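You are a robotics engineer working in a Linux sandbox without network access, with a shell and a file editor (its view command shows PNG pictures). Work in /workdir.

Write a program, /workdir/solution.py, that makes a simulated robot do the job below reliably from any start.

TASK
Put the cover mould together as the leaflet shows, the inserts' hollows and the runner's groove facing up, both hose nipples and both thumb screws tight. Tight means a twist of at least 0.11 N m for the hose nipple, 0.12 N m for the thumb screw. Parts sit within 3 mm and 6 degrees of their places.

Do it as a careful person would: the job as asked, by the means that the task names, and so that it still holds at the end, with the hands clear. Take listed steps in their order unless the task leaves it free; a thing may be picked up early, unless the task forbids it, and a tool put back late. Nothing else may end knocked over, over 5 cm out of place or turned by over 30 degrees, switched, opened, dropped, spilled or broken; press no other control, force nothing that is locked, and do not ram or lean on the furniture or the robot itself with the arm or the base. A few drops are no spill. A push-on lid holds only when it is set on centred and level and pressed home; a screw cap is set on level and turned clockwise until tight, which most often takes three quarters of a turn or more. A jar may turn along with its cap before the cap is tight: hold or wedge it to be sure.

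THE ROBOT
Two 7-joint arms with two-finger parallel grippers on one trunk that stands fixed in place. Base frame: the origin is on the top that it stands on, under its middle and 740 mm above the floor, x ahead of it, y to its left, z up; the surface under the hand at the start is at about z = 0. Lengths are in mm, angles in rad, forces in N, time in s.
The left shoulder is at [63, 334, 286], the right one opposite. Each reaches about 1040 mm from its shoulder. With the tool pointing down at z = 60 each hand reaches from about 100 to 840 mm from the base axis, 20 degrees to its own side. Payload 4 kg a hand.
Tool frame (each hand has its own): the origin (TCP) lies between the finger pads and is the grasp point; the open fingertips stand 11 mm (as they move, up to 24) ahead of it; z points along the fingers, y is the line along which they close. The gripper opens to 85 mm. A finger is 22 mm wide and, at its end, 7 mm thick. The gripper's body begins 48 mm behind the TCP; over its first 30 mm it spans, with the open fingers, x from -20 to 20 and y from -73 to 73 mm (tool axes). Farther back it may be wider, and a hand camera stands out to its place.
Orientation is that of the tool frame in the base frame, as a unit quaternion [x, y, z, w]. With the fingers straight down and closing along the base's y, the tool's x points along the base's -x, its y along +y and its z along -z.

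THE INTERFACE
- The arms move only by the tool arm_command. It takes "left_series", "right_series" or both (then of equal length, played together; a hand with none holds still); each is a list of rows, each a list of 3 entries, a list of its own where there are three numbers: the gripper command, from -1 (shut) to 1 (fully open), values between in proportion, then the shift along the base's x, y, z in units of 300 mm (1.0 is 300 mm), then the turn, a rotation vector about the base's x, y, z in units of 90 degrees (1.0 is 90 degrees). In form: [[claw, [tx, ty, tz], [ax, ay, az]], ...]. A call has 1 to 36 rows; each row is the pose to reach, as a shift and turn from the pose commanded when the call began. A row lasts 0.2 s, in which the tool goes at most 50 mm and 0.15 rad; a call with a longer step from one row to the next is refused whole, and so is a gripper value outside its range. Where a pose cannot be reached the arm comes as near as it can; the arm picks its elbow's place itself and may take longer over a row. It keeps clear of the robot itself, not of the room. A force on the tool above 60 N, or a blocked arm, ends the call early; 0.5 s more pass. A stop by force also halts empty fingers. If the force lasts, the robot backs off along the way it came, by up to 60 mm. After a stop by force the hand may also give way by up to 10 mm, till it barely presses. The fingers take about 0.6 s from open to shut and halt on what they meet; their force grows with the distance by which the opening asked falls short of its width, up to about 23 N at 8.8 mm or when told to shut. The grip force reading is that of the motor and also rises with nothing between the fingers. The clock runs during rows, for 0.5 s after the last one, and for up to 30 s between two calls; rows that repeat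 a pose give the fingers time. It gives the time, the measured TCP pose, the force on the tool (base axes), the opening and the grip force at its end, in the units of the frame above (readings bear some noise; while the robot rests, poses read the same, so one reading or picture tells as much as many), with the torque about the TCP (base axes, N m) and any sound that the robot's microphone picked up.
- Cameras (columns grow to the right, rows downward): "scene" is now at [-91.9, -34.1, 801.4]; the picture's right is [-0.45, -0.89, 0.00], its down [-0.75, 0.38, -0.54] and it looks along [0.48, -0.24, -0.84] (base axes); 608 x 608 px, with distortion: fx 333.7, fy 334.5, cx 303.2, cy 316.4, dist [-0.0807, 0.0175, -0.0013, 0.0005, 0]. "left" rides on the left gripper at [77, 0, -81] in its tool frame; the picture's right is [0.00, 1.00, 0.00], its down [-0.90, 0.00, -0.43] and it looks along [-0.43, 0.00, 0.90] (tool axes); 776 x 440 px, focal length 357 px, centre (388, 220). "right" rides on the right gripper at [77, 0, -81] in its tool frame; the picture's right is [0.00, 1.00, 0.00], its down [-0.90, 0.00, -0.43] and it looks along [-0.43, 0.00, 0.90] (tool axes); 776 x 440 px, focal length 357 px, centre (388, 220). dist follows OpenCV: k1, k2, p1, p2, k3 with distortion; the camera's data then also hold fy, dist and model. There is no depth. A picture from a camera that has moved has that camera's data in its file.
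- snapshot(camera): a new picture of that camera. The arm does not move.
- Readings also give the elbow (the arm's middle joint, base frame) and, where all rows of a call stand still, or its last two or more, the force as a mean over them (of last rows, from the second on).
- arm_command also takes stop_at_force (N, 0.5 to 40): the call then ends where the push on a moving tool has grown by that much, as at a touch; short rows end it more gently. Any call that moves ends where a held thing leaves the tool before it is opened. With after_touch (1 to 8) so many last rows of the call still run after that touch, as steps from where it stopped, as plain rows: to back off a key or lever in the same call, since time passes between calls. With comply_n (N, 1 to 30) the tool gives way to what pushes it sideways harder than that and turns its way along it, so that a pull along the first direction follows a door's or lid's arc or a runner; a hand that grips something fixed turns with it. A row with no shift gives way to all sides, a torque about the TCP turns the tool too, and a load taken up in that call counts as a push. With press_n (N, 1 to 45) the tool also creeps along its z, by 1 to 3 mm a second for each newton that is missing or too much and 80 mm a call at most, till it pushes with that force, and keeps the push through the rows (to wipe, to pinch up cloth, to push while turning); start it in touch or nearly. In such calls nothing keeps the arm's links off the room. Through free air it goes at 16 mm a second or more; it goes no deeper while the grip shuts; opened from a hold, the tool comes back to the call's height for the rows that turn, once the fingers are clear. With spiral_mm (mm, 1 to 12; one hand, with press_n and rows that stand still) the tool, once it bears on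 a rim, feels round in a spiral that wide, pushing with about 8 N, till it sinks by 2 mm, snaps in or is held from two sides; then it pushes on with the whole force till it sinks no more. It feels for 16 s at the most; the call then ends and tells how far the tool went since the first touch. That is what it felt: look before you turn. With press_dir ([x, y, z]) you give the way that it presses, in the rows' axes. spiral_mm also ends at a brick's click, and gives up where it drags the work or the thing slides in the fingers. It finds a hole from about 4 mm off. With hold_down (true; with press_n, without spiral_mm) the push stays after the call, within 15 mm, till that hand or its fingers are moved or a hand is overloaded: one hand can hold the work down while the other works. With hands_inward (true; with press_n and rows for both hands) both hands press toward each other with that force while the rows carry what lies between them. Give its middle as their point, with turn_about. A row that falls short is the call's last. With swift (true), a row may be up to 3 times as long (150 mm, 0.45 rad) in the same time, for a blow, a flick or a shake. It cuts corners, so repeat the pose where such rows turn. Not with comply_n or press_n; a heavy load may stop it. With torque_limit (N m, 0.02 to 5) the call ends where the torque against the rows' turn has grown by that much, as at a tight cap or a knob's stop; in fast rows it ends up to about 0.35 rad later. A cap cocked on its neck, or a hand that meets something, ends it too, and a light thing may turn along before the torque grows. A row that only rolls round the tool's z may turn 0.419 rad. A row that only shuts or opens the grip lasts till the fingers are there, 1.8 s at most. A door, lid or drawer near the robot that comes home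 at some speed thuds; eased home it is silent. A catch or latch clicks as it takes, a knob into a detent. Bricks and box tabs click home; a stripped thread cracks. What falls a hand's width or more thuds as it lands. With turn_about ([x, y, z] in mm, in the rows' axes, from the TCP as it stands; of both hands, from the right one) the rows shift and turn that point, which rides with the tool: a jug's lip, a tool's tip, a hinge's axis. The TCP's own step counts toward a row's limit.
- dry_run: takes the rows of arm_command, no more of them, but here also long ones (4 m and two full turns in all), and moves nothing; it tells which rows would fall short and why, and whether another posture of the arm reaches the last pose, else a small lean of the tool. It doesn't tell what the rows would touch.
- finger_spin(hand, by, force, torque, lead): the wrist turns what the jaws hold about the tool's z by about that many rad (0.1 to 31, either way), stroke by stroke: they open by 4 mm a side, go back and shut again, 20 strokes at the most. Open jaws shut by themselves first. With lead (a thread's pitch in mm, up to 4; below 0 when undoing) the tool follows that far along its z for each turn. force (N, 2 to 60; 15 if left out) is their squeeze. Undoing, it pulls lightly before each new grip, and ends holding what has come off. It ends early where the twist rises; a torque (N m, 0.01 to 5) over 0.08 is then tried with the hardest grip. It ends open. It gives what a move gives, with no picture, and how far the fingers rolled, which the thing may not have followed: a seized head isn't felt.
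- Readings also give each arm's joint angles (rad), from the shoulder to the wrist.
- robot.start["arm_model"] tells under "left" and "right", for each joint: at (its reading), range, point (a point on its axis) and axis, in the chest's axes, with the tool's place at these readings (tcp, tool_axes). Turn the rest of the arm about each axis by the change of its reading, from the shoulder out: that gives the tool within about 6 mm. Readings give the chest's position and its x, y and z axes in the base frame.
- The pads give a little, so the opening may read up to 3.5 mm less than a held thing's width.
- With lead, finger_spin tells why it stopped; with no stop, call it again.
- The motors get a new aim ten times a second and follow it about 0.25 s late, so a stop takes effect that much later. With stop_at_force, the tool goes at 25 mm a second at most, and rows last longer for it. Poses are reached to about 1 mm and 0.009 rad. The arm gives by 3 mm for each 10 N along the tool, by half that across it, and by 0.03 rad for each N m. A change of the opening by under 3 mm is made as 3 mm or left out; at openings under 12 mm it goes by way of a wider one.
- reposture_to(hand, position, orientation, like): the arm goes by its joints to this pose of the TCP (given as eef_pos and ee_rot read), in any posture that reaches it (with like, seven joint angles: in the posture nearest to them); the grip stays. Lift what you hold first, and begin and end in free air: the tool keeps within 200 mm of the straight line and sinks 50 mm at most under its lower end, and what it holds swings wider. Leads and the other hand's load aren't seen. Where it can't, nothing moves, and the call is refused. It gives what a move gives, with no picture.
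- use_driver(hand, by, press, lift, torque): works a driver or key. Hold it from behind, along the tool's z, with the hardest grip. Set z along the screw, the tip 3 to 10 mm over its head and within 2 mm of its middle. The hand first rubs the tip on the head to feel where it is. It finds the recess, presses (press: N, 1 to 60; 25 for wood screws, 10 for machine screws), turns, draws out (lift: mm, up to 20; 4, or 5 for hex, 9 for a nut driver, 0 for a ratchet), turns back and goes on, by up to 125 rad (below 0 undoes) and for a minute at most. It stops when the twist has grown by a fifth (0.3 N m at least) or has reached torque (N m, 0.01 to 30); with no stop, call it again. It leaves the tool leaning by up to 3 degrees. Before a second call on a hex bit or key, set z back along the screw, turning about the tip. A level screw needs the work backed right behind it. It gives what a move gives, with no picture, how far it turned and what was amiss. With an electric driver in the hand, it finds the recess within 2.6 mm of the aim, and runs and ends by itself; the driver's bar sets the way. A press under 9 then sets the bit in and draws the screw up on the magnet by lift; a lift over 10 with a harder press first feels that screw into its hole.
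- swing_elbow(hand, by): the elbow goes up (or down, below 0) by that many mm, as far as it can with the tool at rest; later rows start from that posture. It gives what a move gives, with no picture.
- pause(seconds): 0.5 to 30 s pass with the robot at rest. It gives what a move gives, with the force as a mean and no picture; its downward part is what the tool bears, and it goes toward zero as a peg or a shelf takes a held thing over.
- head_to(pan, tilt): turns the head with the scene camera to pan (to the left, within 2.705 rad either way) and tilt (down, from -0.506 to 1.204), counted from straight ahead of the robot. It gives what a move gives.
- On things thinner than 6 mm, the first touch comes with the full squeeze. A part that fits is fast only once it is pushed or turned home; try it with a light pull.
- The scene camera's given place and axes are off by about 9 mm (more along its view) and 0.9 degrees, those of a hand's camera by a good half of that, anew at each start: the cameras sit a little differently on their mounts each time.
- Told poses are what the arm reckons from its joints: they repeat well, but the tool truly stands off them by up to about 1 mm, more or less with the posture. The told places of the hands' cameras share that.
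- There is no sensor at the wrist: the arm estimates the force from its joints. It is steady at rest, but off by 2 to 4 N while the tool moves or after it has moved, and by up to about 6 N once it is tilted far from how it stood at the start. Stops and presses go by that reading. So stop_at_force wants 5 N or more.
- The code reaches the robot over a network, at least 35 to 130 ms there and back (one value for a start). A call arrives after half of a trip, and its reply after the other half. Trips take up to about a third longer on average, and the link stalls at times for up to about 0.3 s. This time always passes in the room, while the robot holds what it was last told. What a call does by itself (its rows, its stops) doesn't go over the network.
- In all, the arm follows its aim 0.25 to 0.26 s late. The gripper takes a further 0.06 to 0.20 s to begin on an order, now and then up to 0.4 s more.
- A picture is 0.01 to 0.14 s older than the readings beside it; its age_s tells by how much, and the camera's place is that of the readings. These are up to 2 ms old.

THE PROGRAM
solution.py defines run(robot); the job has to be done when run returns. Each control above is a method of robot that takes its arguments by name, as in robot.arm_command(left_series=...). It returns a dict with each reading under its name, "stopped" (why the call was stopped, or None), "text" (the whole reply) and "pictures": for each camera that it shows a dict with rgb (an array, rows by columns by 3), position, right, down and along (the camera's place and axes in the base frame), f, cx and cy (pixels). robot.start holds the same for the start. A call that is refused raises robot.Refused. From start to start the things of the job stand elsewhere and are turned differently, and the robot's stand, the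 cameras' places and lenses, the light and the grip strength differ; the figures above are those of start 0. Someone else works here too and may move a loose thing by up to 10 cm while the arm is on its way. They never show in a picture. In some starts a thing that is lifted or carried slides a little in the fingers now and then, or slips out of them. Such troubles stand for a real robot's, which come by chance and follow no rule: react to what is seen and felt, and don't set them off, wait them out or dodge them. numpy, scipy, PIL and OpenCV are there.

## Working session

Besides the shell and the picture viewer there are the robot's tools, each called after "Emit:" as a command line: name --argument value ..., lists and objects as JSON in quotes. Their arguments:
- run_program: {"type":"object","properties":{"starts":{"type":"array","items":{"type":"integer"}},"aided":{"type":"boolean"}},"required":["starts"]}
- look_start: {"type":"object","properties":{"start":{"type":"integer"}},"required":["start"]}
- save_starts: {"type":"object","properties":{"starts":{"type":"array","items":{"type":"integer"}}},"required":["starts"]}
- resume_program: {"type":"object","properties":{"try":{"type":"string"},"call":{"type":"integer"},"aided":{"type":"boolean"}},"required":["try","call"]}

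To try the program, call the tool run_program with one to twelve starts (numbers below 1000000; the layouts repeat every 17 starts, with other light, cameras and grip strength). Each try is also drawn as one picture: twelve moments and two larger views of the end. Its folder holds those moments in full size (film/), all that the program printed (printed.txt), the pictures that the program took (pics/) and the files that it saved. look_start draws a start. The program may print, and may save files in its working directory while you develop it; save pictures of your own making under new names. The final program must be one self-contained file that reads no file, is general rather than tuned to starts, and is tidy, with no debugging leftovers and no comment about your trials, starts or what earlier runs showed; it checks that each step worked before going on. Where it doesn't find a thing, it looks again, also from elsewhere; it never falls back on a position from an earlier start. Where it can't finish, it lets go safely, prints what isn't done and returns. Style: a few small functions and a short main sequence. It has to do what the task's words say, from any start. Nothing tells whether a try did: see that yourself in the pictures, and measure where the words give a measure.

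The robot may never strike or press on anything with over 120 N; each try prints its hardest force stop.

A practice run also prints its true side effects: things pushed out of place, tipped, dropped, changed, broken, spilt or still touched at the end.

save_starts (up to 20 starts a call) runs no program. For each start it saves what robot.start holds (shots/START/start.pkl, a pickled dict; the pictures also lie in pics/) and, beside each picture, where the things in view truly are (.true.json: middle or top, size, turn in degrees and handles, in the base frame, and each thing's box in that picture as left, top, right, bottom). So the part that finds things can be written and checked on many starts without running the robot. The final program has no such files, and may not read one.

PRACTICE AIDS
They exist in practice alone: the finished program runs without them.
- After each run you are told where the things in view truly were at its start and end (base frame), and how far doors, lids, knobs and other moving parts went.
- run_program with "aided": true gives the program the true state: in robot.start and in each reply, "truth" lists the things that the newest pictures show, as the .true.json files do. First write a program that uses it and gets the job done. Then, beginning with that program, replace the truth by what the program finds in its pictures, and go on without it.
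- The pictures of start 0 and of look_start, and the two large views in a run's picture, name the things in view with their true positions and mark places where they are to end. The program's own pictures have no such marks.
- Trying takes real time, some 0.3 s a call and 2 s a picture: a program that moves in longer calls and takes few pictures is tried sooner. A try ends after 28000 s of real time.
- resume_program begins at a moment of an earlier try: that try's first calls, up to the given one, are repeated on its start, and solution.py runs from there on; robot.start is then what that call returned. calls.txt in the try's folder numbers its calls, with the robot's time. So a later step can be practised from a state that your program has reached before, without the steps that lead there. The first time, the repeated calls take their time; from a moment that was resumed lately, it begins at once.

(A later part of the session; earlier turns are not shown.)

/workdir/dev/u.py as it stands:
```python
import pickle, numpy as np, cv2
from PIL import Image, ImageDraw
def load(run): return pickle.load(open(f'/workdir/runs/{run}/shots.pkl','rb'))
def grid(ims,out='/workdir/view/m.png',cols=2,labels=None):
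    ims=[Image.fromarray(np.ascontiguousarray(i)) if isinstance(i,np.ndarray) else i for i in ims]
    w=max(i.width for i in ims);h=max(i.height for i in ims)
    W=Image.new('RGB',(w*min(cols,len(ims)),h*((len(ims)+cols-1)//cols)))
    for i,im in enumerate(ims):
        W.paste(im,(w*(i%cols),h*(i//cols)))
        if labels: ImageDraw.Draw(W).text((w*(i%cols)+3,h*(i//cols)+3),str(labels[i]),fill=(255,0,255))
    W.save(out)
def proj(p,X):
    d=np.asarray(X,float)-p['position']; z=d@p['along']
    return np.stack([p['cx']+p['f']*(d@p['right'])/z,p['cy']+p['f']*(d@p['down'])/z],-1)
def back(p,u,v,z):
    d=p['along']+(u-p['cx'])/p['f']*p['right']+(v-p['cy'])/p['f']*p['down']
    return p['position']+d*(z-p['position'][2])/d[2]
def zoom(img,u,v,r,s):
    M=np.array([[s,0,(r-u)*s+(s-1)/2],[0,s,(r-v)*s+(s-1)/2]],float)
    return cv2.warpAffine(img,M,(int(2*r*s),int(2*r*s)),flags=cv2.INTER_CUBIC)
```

Emit:
run_program --starts '[0,1,2,3,4,5,8,9,16]' --aided true

```text
start 0: the program ran to its end; ended at 49 s after 23 calls; force stops 0; side effects: none; picture: runs/005_start0/film.png
truly, at the start (base frame, mm): runner bar middle [456.0, 59.0, 15.0], turned 115.0 degrees; cavity insert middle [273.0, -21.0, 15.0], turned -56.0 degrees; cavity insert middle [461.0, -51.0, 15.0], turned -127.0 degrees; cavity insert middle [150.0, -250.0, 15.0], turned -144.0 degrees; cavity insert middle [311.0, 95.0, 15.0], turned 133.0 degrees; guide pillar middle [310.0, -413.0, 34.0], turned -90.0 degrees; guide pillar middle [310.0, -463.0, 34.0], turned -90.0 degrees; guide pillar middle [310.0, -513.0, 34.0], turned -90.0 degrees; guide pillar middle [310.0, -563.0, 34.0], turned -90.0 degrees; top plate middle [452.0, -202.0, 10.0], turned -87.0 degrees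; guide bush middle [398.0, -454.0, 9.0], turned -79.0 degrees; guide bush middle [428.0, -544.0, 9.0], turned -168.0 degrees; guide bush middle [504.0, -449.0, 9.0], turned -71.0 degrees; sprue bush middle [224.0, -514.0, 15.0], turned 170.0 degrees; locating ring middle [528.0, -567.0, 5.0], turned -10.0 degrees; hose nipple middle [168.0, -608.0, 20.0], turned -8.0 degrees
truly, at the end (base frame, mm): runner bar middle [456.0, 59.0, 15.0], turned 115.0 degrees; cavity insert middle [273.0, -21.0, 15.0], turned -56.0 degrees; cavity insert middle [461.0, -51.0, 15.0], turned -127.0 degrees; cavity insert middle [150.0, -250.0, 15.0], turned -144.0 degrees; cavity insert middle [311.0, 95.0, 15.0], turned 133.0 degrees; guide pillar middle [310.0, -413.0, 34.0], turned -90.0 degrees; guide pillar middle [310.0, -463.0, 34.0], turned -90.0 degrees; guide pillar middle [310.0, -513.0, 34.0], turned -90.0 degrees; top plate middle [452.0, -202.0, 10.0], turned -87.0 degrees; guide bush middle [398.0, -454.0, 9.0], turned -79.0 degrees; guide bush middle [504.0, -449.0, 9.0], turned -71.0 degrees; locating ring middle [528.0, -567.0, 5.0], turned -10.0 degrees; hose nipple middle [193.0, -188.0, 20.0], turned -36.0 degrees; thumb screw middle [201.0, -345.0, 15.0], turned -78.0 degrees; leaflet middle [640.0, -211.0, 133.0], turned -90.0 degrees; orange lead middle [383.0, 360.0, 3.0]
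[ 1.412  0.164  1.874  1.813 -0.159  1.379 -1.646]

start 1: the program ran to its end; ended at 45 s after 25 calls; force stops 0; side effects: none; picture: runs/005_start1/film.png
truly, at the start (base frame, mm): runner bar middle [125.0, -8.0, 15.0], turned 56.0 degrees; cavity insert middle [153.0, 91.0, 15.0], turned 22.0 degrees; cavity insert middle [443.0, 168.0, 15.0], turned 42.0 degrees; cavity insert middle [314.0, 325.0, 15.0], turned 175.0 degrees; cavity insert middle [133.0, 208.0, 15.0], turned -116.0 degrees; guide pillar middle [310.0, -213.0, 34.0], turned -90.0 degrees; guide pillar middle [310.0, -263.0, 34.0], turned -90.0 degrees; guide pillar middle [310.0, -313.0, 34.0], turned -90.0 degrees; guide pillar middle [310.0, -363.0, 34.0], turned -90.0 degrees; top plate middle [459.0, 4.0, 10.0], turned -91.0 degrees; guide bush middle [54.0, -100.0, 9.0], turned -119.0 degrees; guide bush middle [145.0, -309.0, 9.0], turned 134.0 degrees; guide bush middle [556.0, -326.0, 9.0], turned -76.0 degrees; guide bush middle [380.0, -311.0, 9.0], turned 144.0 degrees; sprue bush middle [126.0, -158.0, 15.0], turned -147.0 degrees; locating ring middle [483.0, -317.0, 5.0], turned -66.0 degrees
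truly, at the end (base frame, mm): runner bar middle [125.0, -8.0, 15.0], turned 56.0 degrees; cavity insert middle [153.0, 91.0, 15.0], turned 22.0 degrees; cavity insert middle [443.0, 168.0, 15.0], turned 42.0 degrees; cavity insert middle [314.0, 325.0, 15.0], turned 175.0 degrees; cavity insert middle [133.0, 208.0, 15.0], turned -116.0 degrees; guide pillar middle [310.0, -213.0, 34.0], turned -90.0 degrees; guide pillar middle [310.0, -263.0, 34.0], turned -90.0 degrees; guide pillar middle [310.0, -313.0, 34.0], turned -90.0 degrees; guide pillar middle [310.0, -363.0, 34.0], turned -90.0 degrees; top plate middle [459.0, 4.0, 10.0], turned -91.0 degrees; guide bush middle [54.0, -100.0, 9.0], turned -119.0 degrees; guide bush middle [145.0, -309.0, 9.0], turned 134.0 degrees; guide bush middle [556.0, -326.0, 9.0], turned -76.0 degrees; guide bush middle [380.0, -311.0, 9.0], turned 144.0 degrees; sprue bush middle [126.0, -158.0, 15.0], turned -147.0 degrees; locating ring middle [483.0, -317.0, 5.0], turned -66.0 degrees
[ 0.503 -0.021  0.733  1.801  0.01   1.356 -1.916]

start 2: the program ran to its end; ended at 51 s after 25 calls; force stops 0; side effects: none; picture: runs/005_start2/film.png
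truly, at the start (base frame, mm): runner bar middle [409.0, 328.0, 15.0], turned 117.0 degrees; cavity insert middle [351.0, 211.0, 15.0], turned -170.0 degrees; cavity insert middle [162.0, 161.0, 15.0], turned 133.0 degrees; cavity insert middle [559.0, 279.0, 15.0], turned 113.0 degrees; cavity insert middle [249.0, 324.0, 15.0], turned 19.0 degrees; guide pillar middle [310.0, -213.0, 34.0], turned -90.0 degrees; guide pillar middle [310.0, -263.0, 34.0], turned -90.0 degrees; guide pillar middle [310.0, -313.0, 34.0], turned -90.0 degrees; guide pillar middle [310.0, -363.0, 34.0], turned -90.0 degrees; top plate middle [464.0, -2.0, 10.0], turned -90.0 degrees; guide bush middle [429.0, -258.0, 9.0], turned 6.0 degrees; guide bush middle [140.0, -65.0, 9.0], turned 39.0 degrees; guide bush middle [64.0, -256.0, 9.0], turned -98.0 degrees; guide bush middle [396.0, -154.0, 9.0], turned 143.0 degrees; sprue bush middle [377.0, -395.0, 15.0], turned -51.0 degrees; locating ring middle [461.0, -345.0, 5.0], turned 146.0 degrees
truly, at the end (base frame, mm): runner bar middle [409.0, 328.0, 15.0], turned 117.0 degrees; cavity insert middle [351.0, 211.0, 15.0], turned -170.0 degrees; cavity insert middle [162.0, 161.0, 15.0], turned 133.0 degrees; cavity insert middle [559.0, 279.0, 15.0], turned 113.0 degrees; cavity insert middle [249.0, 324.0, 15.0], turned 19.0 degrees; guide pillar middle [310.0, -213.0, 34.0], turned -90.0 degrees; guide pillar middle [310.0, -263.0, 34.0], turned -90.0 degrees; guide pillar middle [310.0, -313.0, 34.0], turned -90.0 degrees; guide pillar middle [310.0, -363.0, 34.0], turned -90.0 degrees; top plate middle [464.0, -2.0, 10.0], turned -90.0 degrees; guide bush middle [429.0, -258.0, 9.0], turned 6.0 degrees; guide bush middle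 [140.0, -65.0, 9.0], turned 39.0 degrees; guide bush middle [64.0, -256.0, 9.0], turned -98.0 degrees; guide bush middle [396.0, -154.0, 9.0], turned 143.0 degrees; sprue bush middle [377.0, -395.0, 15.0], turned -51.0 degrees; locating ring middle [461.0, -345.0, 5.0], turned 146.0 degrees
[ 0.014 -0.002  0.251  1.787 -0.002  1.36  -1.901]

start 3: the program ran to its end; ended at 56 s after 23 calls; force stops 0; side effects: none; picture: runs/005_start3/film.png
truly, at the start (base frame, mm): runner bar middle [262.0, -162.0, 15.0], turned 1.0 degrees; cavity insert middle [68.0, -465.0, 15.0], turned -65.0 degrees; cavity insert middle [341.0, -145.0, 15.0], turned -113.0 degrees; cavity insert middle [313.0, -256.0, 15.0], turned -15.0 degrees; cavity insert middle [119.0, -235.0, 15.0], turned -175.0 degrees; guide pillar middle [210.0, -663.0, 34.0], turned -90.0 degrees; guide pillar middle [210.0, -713.0, 34.0], turned -90.0 degrees; guide pillar middle [210.0, -763.0, 34.0], turned -90.0 degrees; guide pillar middle [210.0, -813.0, 34.0], turned -90.0 degrees; top plate middle [360.0, -440.0, 10.0], turned -90.0 degrees; guide bush middle [389.0, -694.0, 9.0], turned 60.0 degrees; guide bush middle [406.0, -573.0, 9.0], turned 47.0 degrees; guide bush middle [2.0, -635.0, 9.0], turned 18.0 degrees; guide bush middle [264.0, -826.0, 9.0], turned -26.0 degrees; sprue bush middle [173.0, -851.0, 15.0], turned -13.0 degrees; locating ring middle [349.0, -792.0, 5.0], turned 142.0 degrees
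truly, at the end (base frame, mm): runner bar middle [262.0, -162.0, 15.0], turned 1.0 degrees; cavity insert middle [68.0, -465.0, 15.0], turned -65.0 degrees; cavity insert middle [341.0, -145.0, 15.0], turned -113.0 degrees; cavity insert middle [313.0, -256.0, 15.0], turned -15.0 degrees; cavity insert middle [119.0, -235.0, 15.0], turned -175.0 degrees; top plate middle [360.0, -440.0, 10.0], turned -90.0 degrees; guide bush middle [406.0, -573.0, 9.0], turned 47.0 degrees; guide bush middle [2.0, -635.0, 9.0], turned 18.0 degrees; hose nipple middle [89.0, -659.0, 20.0], turned -144.0 degrees; thumb screw middle [402.0, -640.0, 15.0], turned 161.0 degrees; mould base middle [200.0, -470.0, 15.0], turned -90.0 degrees; yellow lead middle [283.0, -20.0, 3.0]; white lead middle [282.0, 45.0, 3.0]; yellow plug middle [169.0, -36.0, 6.0], turned -90.0 degrees; leaflet middle [539.0, -470.0, 133.0], turned -90.0 degrees; yellow plug middle [169.0, -4.0, 6.0], turned -90.0 degrees
[ 1.415  0.157  1.868  1.81  -0.15   1.381 -1.66 ]

start 4: the program ran to its end; ended at 52 s after 22 calls; force stops 0; side effects: none; picture: runs/005_start4/film.png
truly, at the start (base frame, mm): runner bar middle [310.0, -310.0, 15.0], turned -55.0 degrees; cavity insert middle [60.0, -229.0, 15.0], turned -81.0 degrees; cavity insert middle [487.0, -236.0, 15.0], turned -57.0 degrees; cavity insert middle [223.0, -319.0, 15.0], turned -5.0 degrees; cavity insert middle [268.0, -158.0, 15.0], turned 164.0 degrees; guide pillar middle [260.0, -713.0, 34.0], turned -90.0 degrees; guide pillar middle [260.0, -763.0, 34.0], turned -90.0 degrees; guide pillar middle [260.0, -813.0, 34.0], turned -90.0 degrees; guide pillar middle [260.0, -863.0, 34.0], turned -90.0 degrees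; top plate middle [400.0, -517.0, 10.0], turned -88.0 degrees; guide bush middle [35.0, -842.0, 9.0], turned -33.0 degrees; guide bush middle [449.0, -819.0, 9.0], turned -171.0 degrees; guide bush middle [143.0, -750.0, 9.0], turned -118.0 degrees; guide bush middle [528.0, -901.0, 9.0], turned 89.0 degrees; sprue bush middle [441.0, -374.0, 15.0], turned 91.0 degrees; locating ring middle [419.0, -743.0, 5.0], turned -85.0 degrees
truly, at the end (base frame, mm): runner bar middle [310.0, -310.0, 15.0], turned -55.0 degrees; cavity insert middle [60.0, -229.0, 15.0], turned -81.0 degrees; cavity insert middle [487.0, -236.0, 15.0], turned -57.0 degrees; cavity insert middle [223.0, -319.0, 15.0], turned -5.0 degrees; cavity insert middle [268.0, -158.0, 15.0], turned 164.0 degrees; top plate middle [400.0, -517.0, 10.0], turned -88.0 degrees; guide bush middle [35.0, -842.0, 9.0], turned -33.0 degrees; guide bush middle [143.0, -750.0, 9.0], turned -118.0 degrees; sprue bush middle [441.0, -374.0, 15.0], turned 91.0 degrees; hose nipple middle [125.0, -625.0, 20.0], turned 30.0 degrees; yellow lead middle [333.0, -70.0, 3.0]; blue lead middle [333.0, 470.0, 3.0]; leaflet middle [589.0, -520.0, 133.0], turned -90.0 degrees; yellow plug middle [219.0, -86.0, 6.0], turned -90.0 degrees; white lead middle [332.0, -5.0, 3.0]; wiring chart middle [584.0, 265.0, 133.0], turned -90.0 degrees
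[ 1.408  0.162  1.868  1.812 -0.157  1.381 -1.644]

start 5: the program ran to its end; ended at 49 s after 24 calls; force stops 0; side effects: none; picture: runs/005_start5/film.png
truly, at the start (base frame, mm): runner bar middle [307.0, 193.0, 15.0], turned -93.0 degrees; cavity insert middle [317.0, 103.0, 15.0], turned -86.0 degrees; cavity insert middle [382.0, 148.0, 15.0], turned 98.0 degrees; cavity insert middle [211.0, 261.0, 15.0], turned -7.0 degrees; cavity insert middle [488.0, 52.0, 15.0], turned -147.0 degrees; guide pillar middle [310.0, -313.0, 34.0], turned -90.0 degrees; guide pillar middle [310.0, -363.0, 34.0], turned -90.0 degrees; guide pillar middle [310.0, -413.0, 34.0], turned -90.0 degrees; guide pillar middle [310.0, -463.0, 34.0], turned -90.0 degrees; top plate middle [460.0, -90.0, 10.0], turned -90.0 degrees; guide bush middle [371.0, -489.0, 9.0], turned -87.0 degrees; guide bush middle [143.0, -110.0, 9.0], turned -9.0 degrees; guide bush middle [406.0, -293.0, 9.0], turned 139.0 degrees; sprue bush middle [111.0, -216.0, 15.0], turned 174.0 degrees; locating ring middle [409.0, -391.0, 5.0], turned -136.0 degrees; hose nipple middle [522.0, -425.0, 20.0], turned -113.0 degrees
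truly, at the end (base frame, mm): runner bar middle [307.0, 193.0, 15.0], turned -93.0 degrees; cavity insert middle [317.0, 103.0, 15.0], turned -86.0 degrees; cavity insert middle [382.0, 148.0, 15.0], turned 98.0 degrees; cavity insert middle [211.0, 261.0, 15.0], turned -7.0 degrees; cavity insert middle [488.0, 52.0, 15.0], turned -147.0 degrees; guide pillar middle [310.0, -313.0, 34.0], turned -90.0 degrees; guide pillar middle [310.0, -363.0, 34.0], turned -90.0 degrees; top plate middle [460.0, -90.0, 10.0], turned -90.0 degrees; guide bush middle [143.0, -110.0, 9.0], turned -9.0 degrees; guide bush middle [406.0, -293.0, 9.0], turned 139.0 degrees; sprue bush middle [111.0, -216.0, 15.0], turned 174.0 degrees; locating ring middle [409.0, -391.0, 5.0], turned -136.0 degrees; hose nipple middle [522.0, -425.0, 20.0], turned -113.0 degrees; hose nipple middle [508.0, -273.0, 20.0], turned -110.0 degrees; thumb screw middle [489.0, -330.0, 9.0], turned -136.0 degrees; thumb screw middle [172.0, -393.0, 9.0], turned 81.0 degrees
[ 0.606 -0.03   0.822  1.808  0.026  1.351 -1.923]

start 8: the program ran to its end; ended at 44 s after 22 calls; force stops 0; side effects: none; picture: runs/005_start8/film.png
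truly, at the start (base frame, mm): runner bar middle [502.0, -152.0, 15.0], turned -178.0 degrees; cavity insert middle [260.0, -126.0, 15.0], turned 95.0 degrees; cavity insert middle [37.0, -216.0, 15.0], turned 3.0 degrees; cavity insert middle [381.0, -94.0, 15.0], turned 154.0 degrees; cavity insert middle [484.0, 23.0, 15.0], turned 154.0 degrees; guide pillar middle [310.0, -513.0, 34.0], turned -90.0 degrees; guide pillar middle [310.0, -563.0, 34.0], turned -90.0 degrees; guide pillar middle [310.0, -613.0, 34.0], turned -90.0 degrees; guide pillar middle [310.0, -663.0, 34.0], turned -90.0 degrees; top plate middle [460.0, -295.0, 10.0], turned -92.0 degrees; guide bush middle [135.0, -646.0, 9.0], turned -14.0 degrees; guide bush middle [368.0, -508.0, 9.0], turned 168.0 degrees; sprue bush middle [457.0, -156.0, 15.0], turned -101.0 degrees; locating ring middle [448.0, -523.0, 5.0], turned 12.0 degrees; hose nipple middle [440.0, -633.0, 20.0], turned 88.0 degrees; hose nipple middle [497.0, -534.0, 20.0], turned -5.0 degrees
truly, at the end (base frame, mm): runner bar middle [502.0, -152.0, 15.0], turned -178.0 degrees; cavity insert middle [260.0, -126.0, 15.0], turned 95.0 degrees; cavity insert middle [37.0, -216.0, 15.0], turned 3.0 degrees; cavity insert middle [381.0, -94.0, 15.0], turned 154.0 degrees; cavity insert middle [484.0, 23.0, 15.0], turned 154.0 degrees; top plate middle [460.0, -295.0, 10.0], turned -92.0 degrees; guide bush middle [135.0, -646.0, 9.0], turned -14.0 degrees; guide bush middle [368.0, -508.0, 9.0], turned 168.0 degrees; sprue bush middle [457.0, -156.0, 15.0], turned -101.0 degrees; locating ring middle [448.0, -523.0, 5.0], turned 12.0 degrees; hose nipple middle [497.0, -534.0, 20.0], turned -5.0 degrees; thumb screw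 middle [171.0, -699.0, 15.0], turned 48.0 degrees; yellow lead middle [383.0, 130.0, 3.0]; leaflet middle [639.0, -320.0, 133.0], turned -90.0 degrees; yellow plug middle [269.0, 114.0, 6.0], turned -90.0 degrees; orange lead middle [382.0, 260.0, 3.0]
[ 0.599 -0.026  0.822  1.803  0.021  1.356 -1.923]

start 9: the program ran to its end; ended at 41 s after 22 calls; force stops 0; side effects: none; picture: runs/005_start9/film.png
truly, at the start (base frame, mm): runner bar middle [210.0, 344.0, 15.0], turned 147.0 degrees; cavity insert middle [259.0, 255.0, 15.0], turned 103.0 degrees; cavity insert middle [448.0, 141.0, 15.0], turned 9.0 degrees; cavity insert middle [176.0, 35.0, 15.0], turned 98.0 degrees; cavity insert middle [579.0, 268.0, 15.0], turned -149.0 degrees; guide pillar middle [310.0, -213.0, 34.0], turned -90.0 degrees; guide pillar middle [310.0, -263.0, 34.0], turned -90.0 degrees; guide pillar middle [310.0, -313.0, 34.0], turned -90.0 degrees; guide pillar middle [310.0, -363.0, 34.0], turned -90.0 degrees; top plate middle [456.0, -1.0, 10.0], turned -91.0 degrees; guide bush middle [436.0, -284.0, 9.0], turned 84.0 degrees; guide bush middle [202.0, -93.0, 9.0], turned -49.0 degrees; guide bush middle [528.0, -301.0, 9.0], turned -34.0 degrees; guide bush middle [393.0, -217.0, 9.0], turned -38.0 degrees; sprue bush middle [541.0, -353.0, 15.0], turned 35.0 degrees; locating ring middle [469.0, -207.0, 5.0], turned -75.0 degrees
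truly, at the end (base frame, mm): runner bar middle [210.0, 344.0, 15.0], turned 147.0 degrees; cavity insert middle [259.0, 255.0, 15.0], turned 103.0 degrees; cavity insert middle [448.0, 141.0, 15.0], turned 9.0 degrees; cavity insert middle [176.0, 35.0, 15.0], turned 98.0 degrees; cavity insert middle [579.0, 268.0, 15.0], turned -149.0 degrees; guide pillar middle [310.0, -213.0, 34.0], turned -90.0 degrees; guide pillar middle [310.0, -263.0, 34.0], turned -90.0 degrees; guide pillar middle [310.0, -313.0, 34.0], turned -90.0 degrees; guide pillar middle [310.0, -363.0, 34.0], turned -90.0 degrees; top plate middle [456.0, -1.0, 10.0], turned -91.0 degrees; guide bush middle [436.0, -284.0, 9.0], turned 84.0 degrees; guide bush middle [202.0, -93.0, 9.0], turned -49.0 degrees; guide bush middle [528.0, -301.0, 9.0], turned -34.0 degrees; guide bush middle [393.0, -217.0, 9.0], turned -38.0 degrees; sprue bush middle [541.0, -353.0, 15.0], turned 35.0 degrees; locating ring middle [469.0, -207.0, 5.0], turned -75.0 degrees
[ 0.017 -0.003  0.25   1.789  0.003  1.358 -1.909]

start 16: the program ran to its end; ended at 55 s after 24 calls; force stops 0; side effects: none; picture: runs/005_start16/film.png
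truly, at the start (base frame, mm): runner bar middle [190.0, 118.0, 15.0], turned 8.0 degrees; cavity insert middle [-11.0, 140.0, 15.0], turned -40.0 degrees; cavity insert middle [416.0, 176.0, 15.0], turned 142.0 degrees; cavity insert middle [121.0, 151.0, 15.0], turned -128.0 degrees; cavity insert middle [273.0, 127.0, 15.0], turned 90.0 degrees; guide pillar middle [210.0, -313.0, 34.0], turned -90.0 degrees; guide pillar middle [210.0, -363.0, 34.0], turned -90.0 degrees; guide pillar middle [210.0, -413.0, 34.0], turned -90.0 degrees; guide pillar middle [210.0, -463.0, 34.0], turned -90.0 degrees; top plate middle [358.0, -81.0, 10.0], turned -89.0 degrees; guide bush middle [29.0, -409.0, 9.0], turned 100.0 degrees; guide bush middle [361.0, -452.0, 9.0], turned -177.0 degrees; guide bush middle [426.0, -445.0, 9.0], turned 54.0 degrees; sprue bush middle [61.0, -159.0, 15.0], turned 63.0 degrees; locating ring middle [325.0, -368.0, 5.0], turned 103.0 degrees; hose nipple middle [314.0, -217.0, 20.0], turned -77.0 degrees
truly, at the end (base frame, mm): runner bar middle [190.0, 118.0, 15.0], turned 8.0 degrees; cavity insert middle [-11.0, 140.0, 15.0], turned -40.0 degrees; cavity insert middle [416.0, 176.0, 15.0], turned 142.0 degrees; cavity insert middle [121.0, 151.0, 15.0], turned -128.0 degrees; cavity insert middle [273.0, 127.0, 15.0], turned 90.0 degrees; guide pillar middle [210.0, -313.0, 34.0], turned -90.0 degrees; guide pillar middle [210.0, -363.0, 34.0], turned -90.0 degrees; guide pillar middle [210.0, -413.0, 34.0], turned -90.0 degrees; top plate middle [358.0, -81.0, 10.0], turned -89.0 degrees; guide bush middle [29.0, -409.0, 9.0], turned 100.0 degrees; guide bush middle [361.0, -452.0, 9.0], turned -177.0 degrees; guide bush middle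 [426.0, -445.0, 9.0], turned 54.0 degrees; sprue bush middle [61.0, -159.0, 15.0], turned 63.0 degrees; locating ring middle [325.0, -368.0, 5.0], turned 103.0 degrees; hose nipple middle [314.0, -217.0, 20.0], turned -77.0 degrees; hose nipple middle [60.0, -88.0, 20.0], turned 3.0 degrees
[ 1.061 -0.082  1.236  1.813  0.079  1.354 -1.986]
```

```bash
cd /workdir/dev; cat >> u.py <<'EOF'
def loadp(run):
    S=load(run)
    for p in S: p['rgb']=cv2.imdecode(p['png'],1)
    return S
EOF
python3 -c "
from u import *
I=[(5,0),(5,3),(2,1),(4,3),(16,1),(9,7)]
grid([loadp(f'005_start{s}')[i]['rgb'] for s,i in I],labels=I)"
```

```text
(no output)
```

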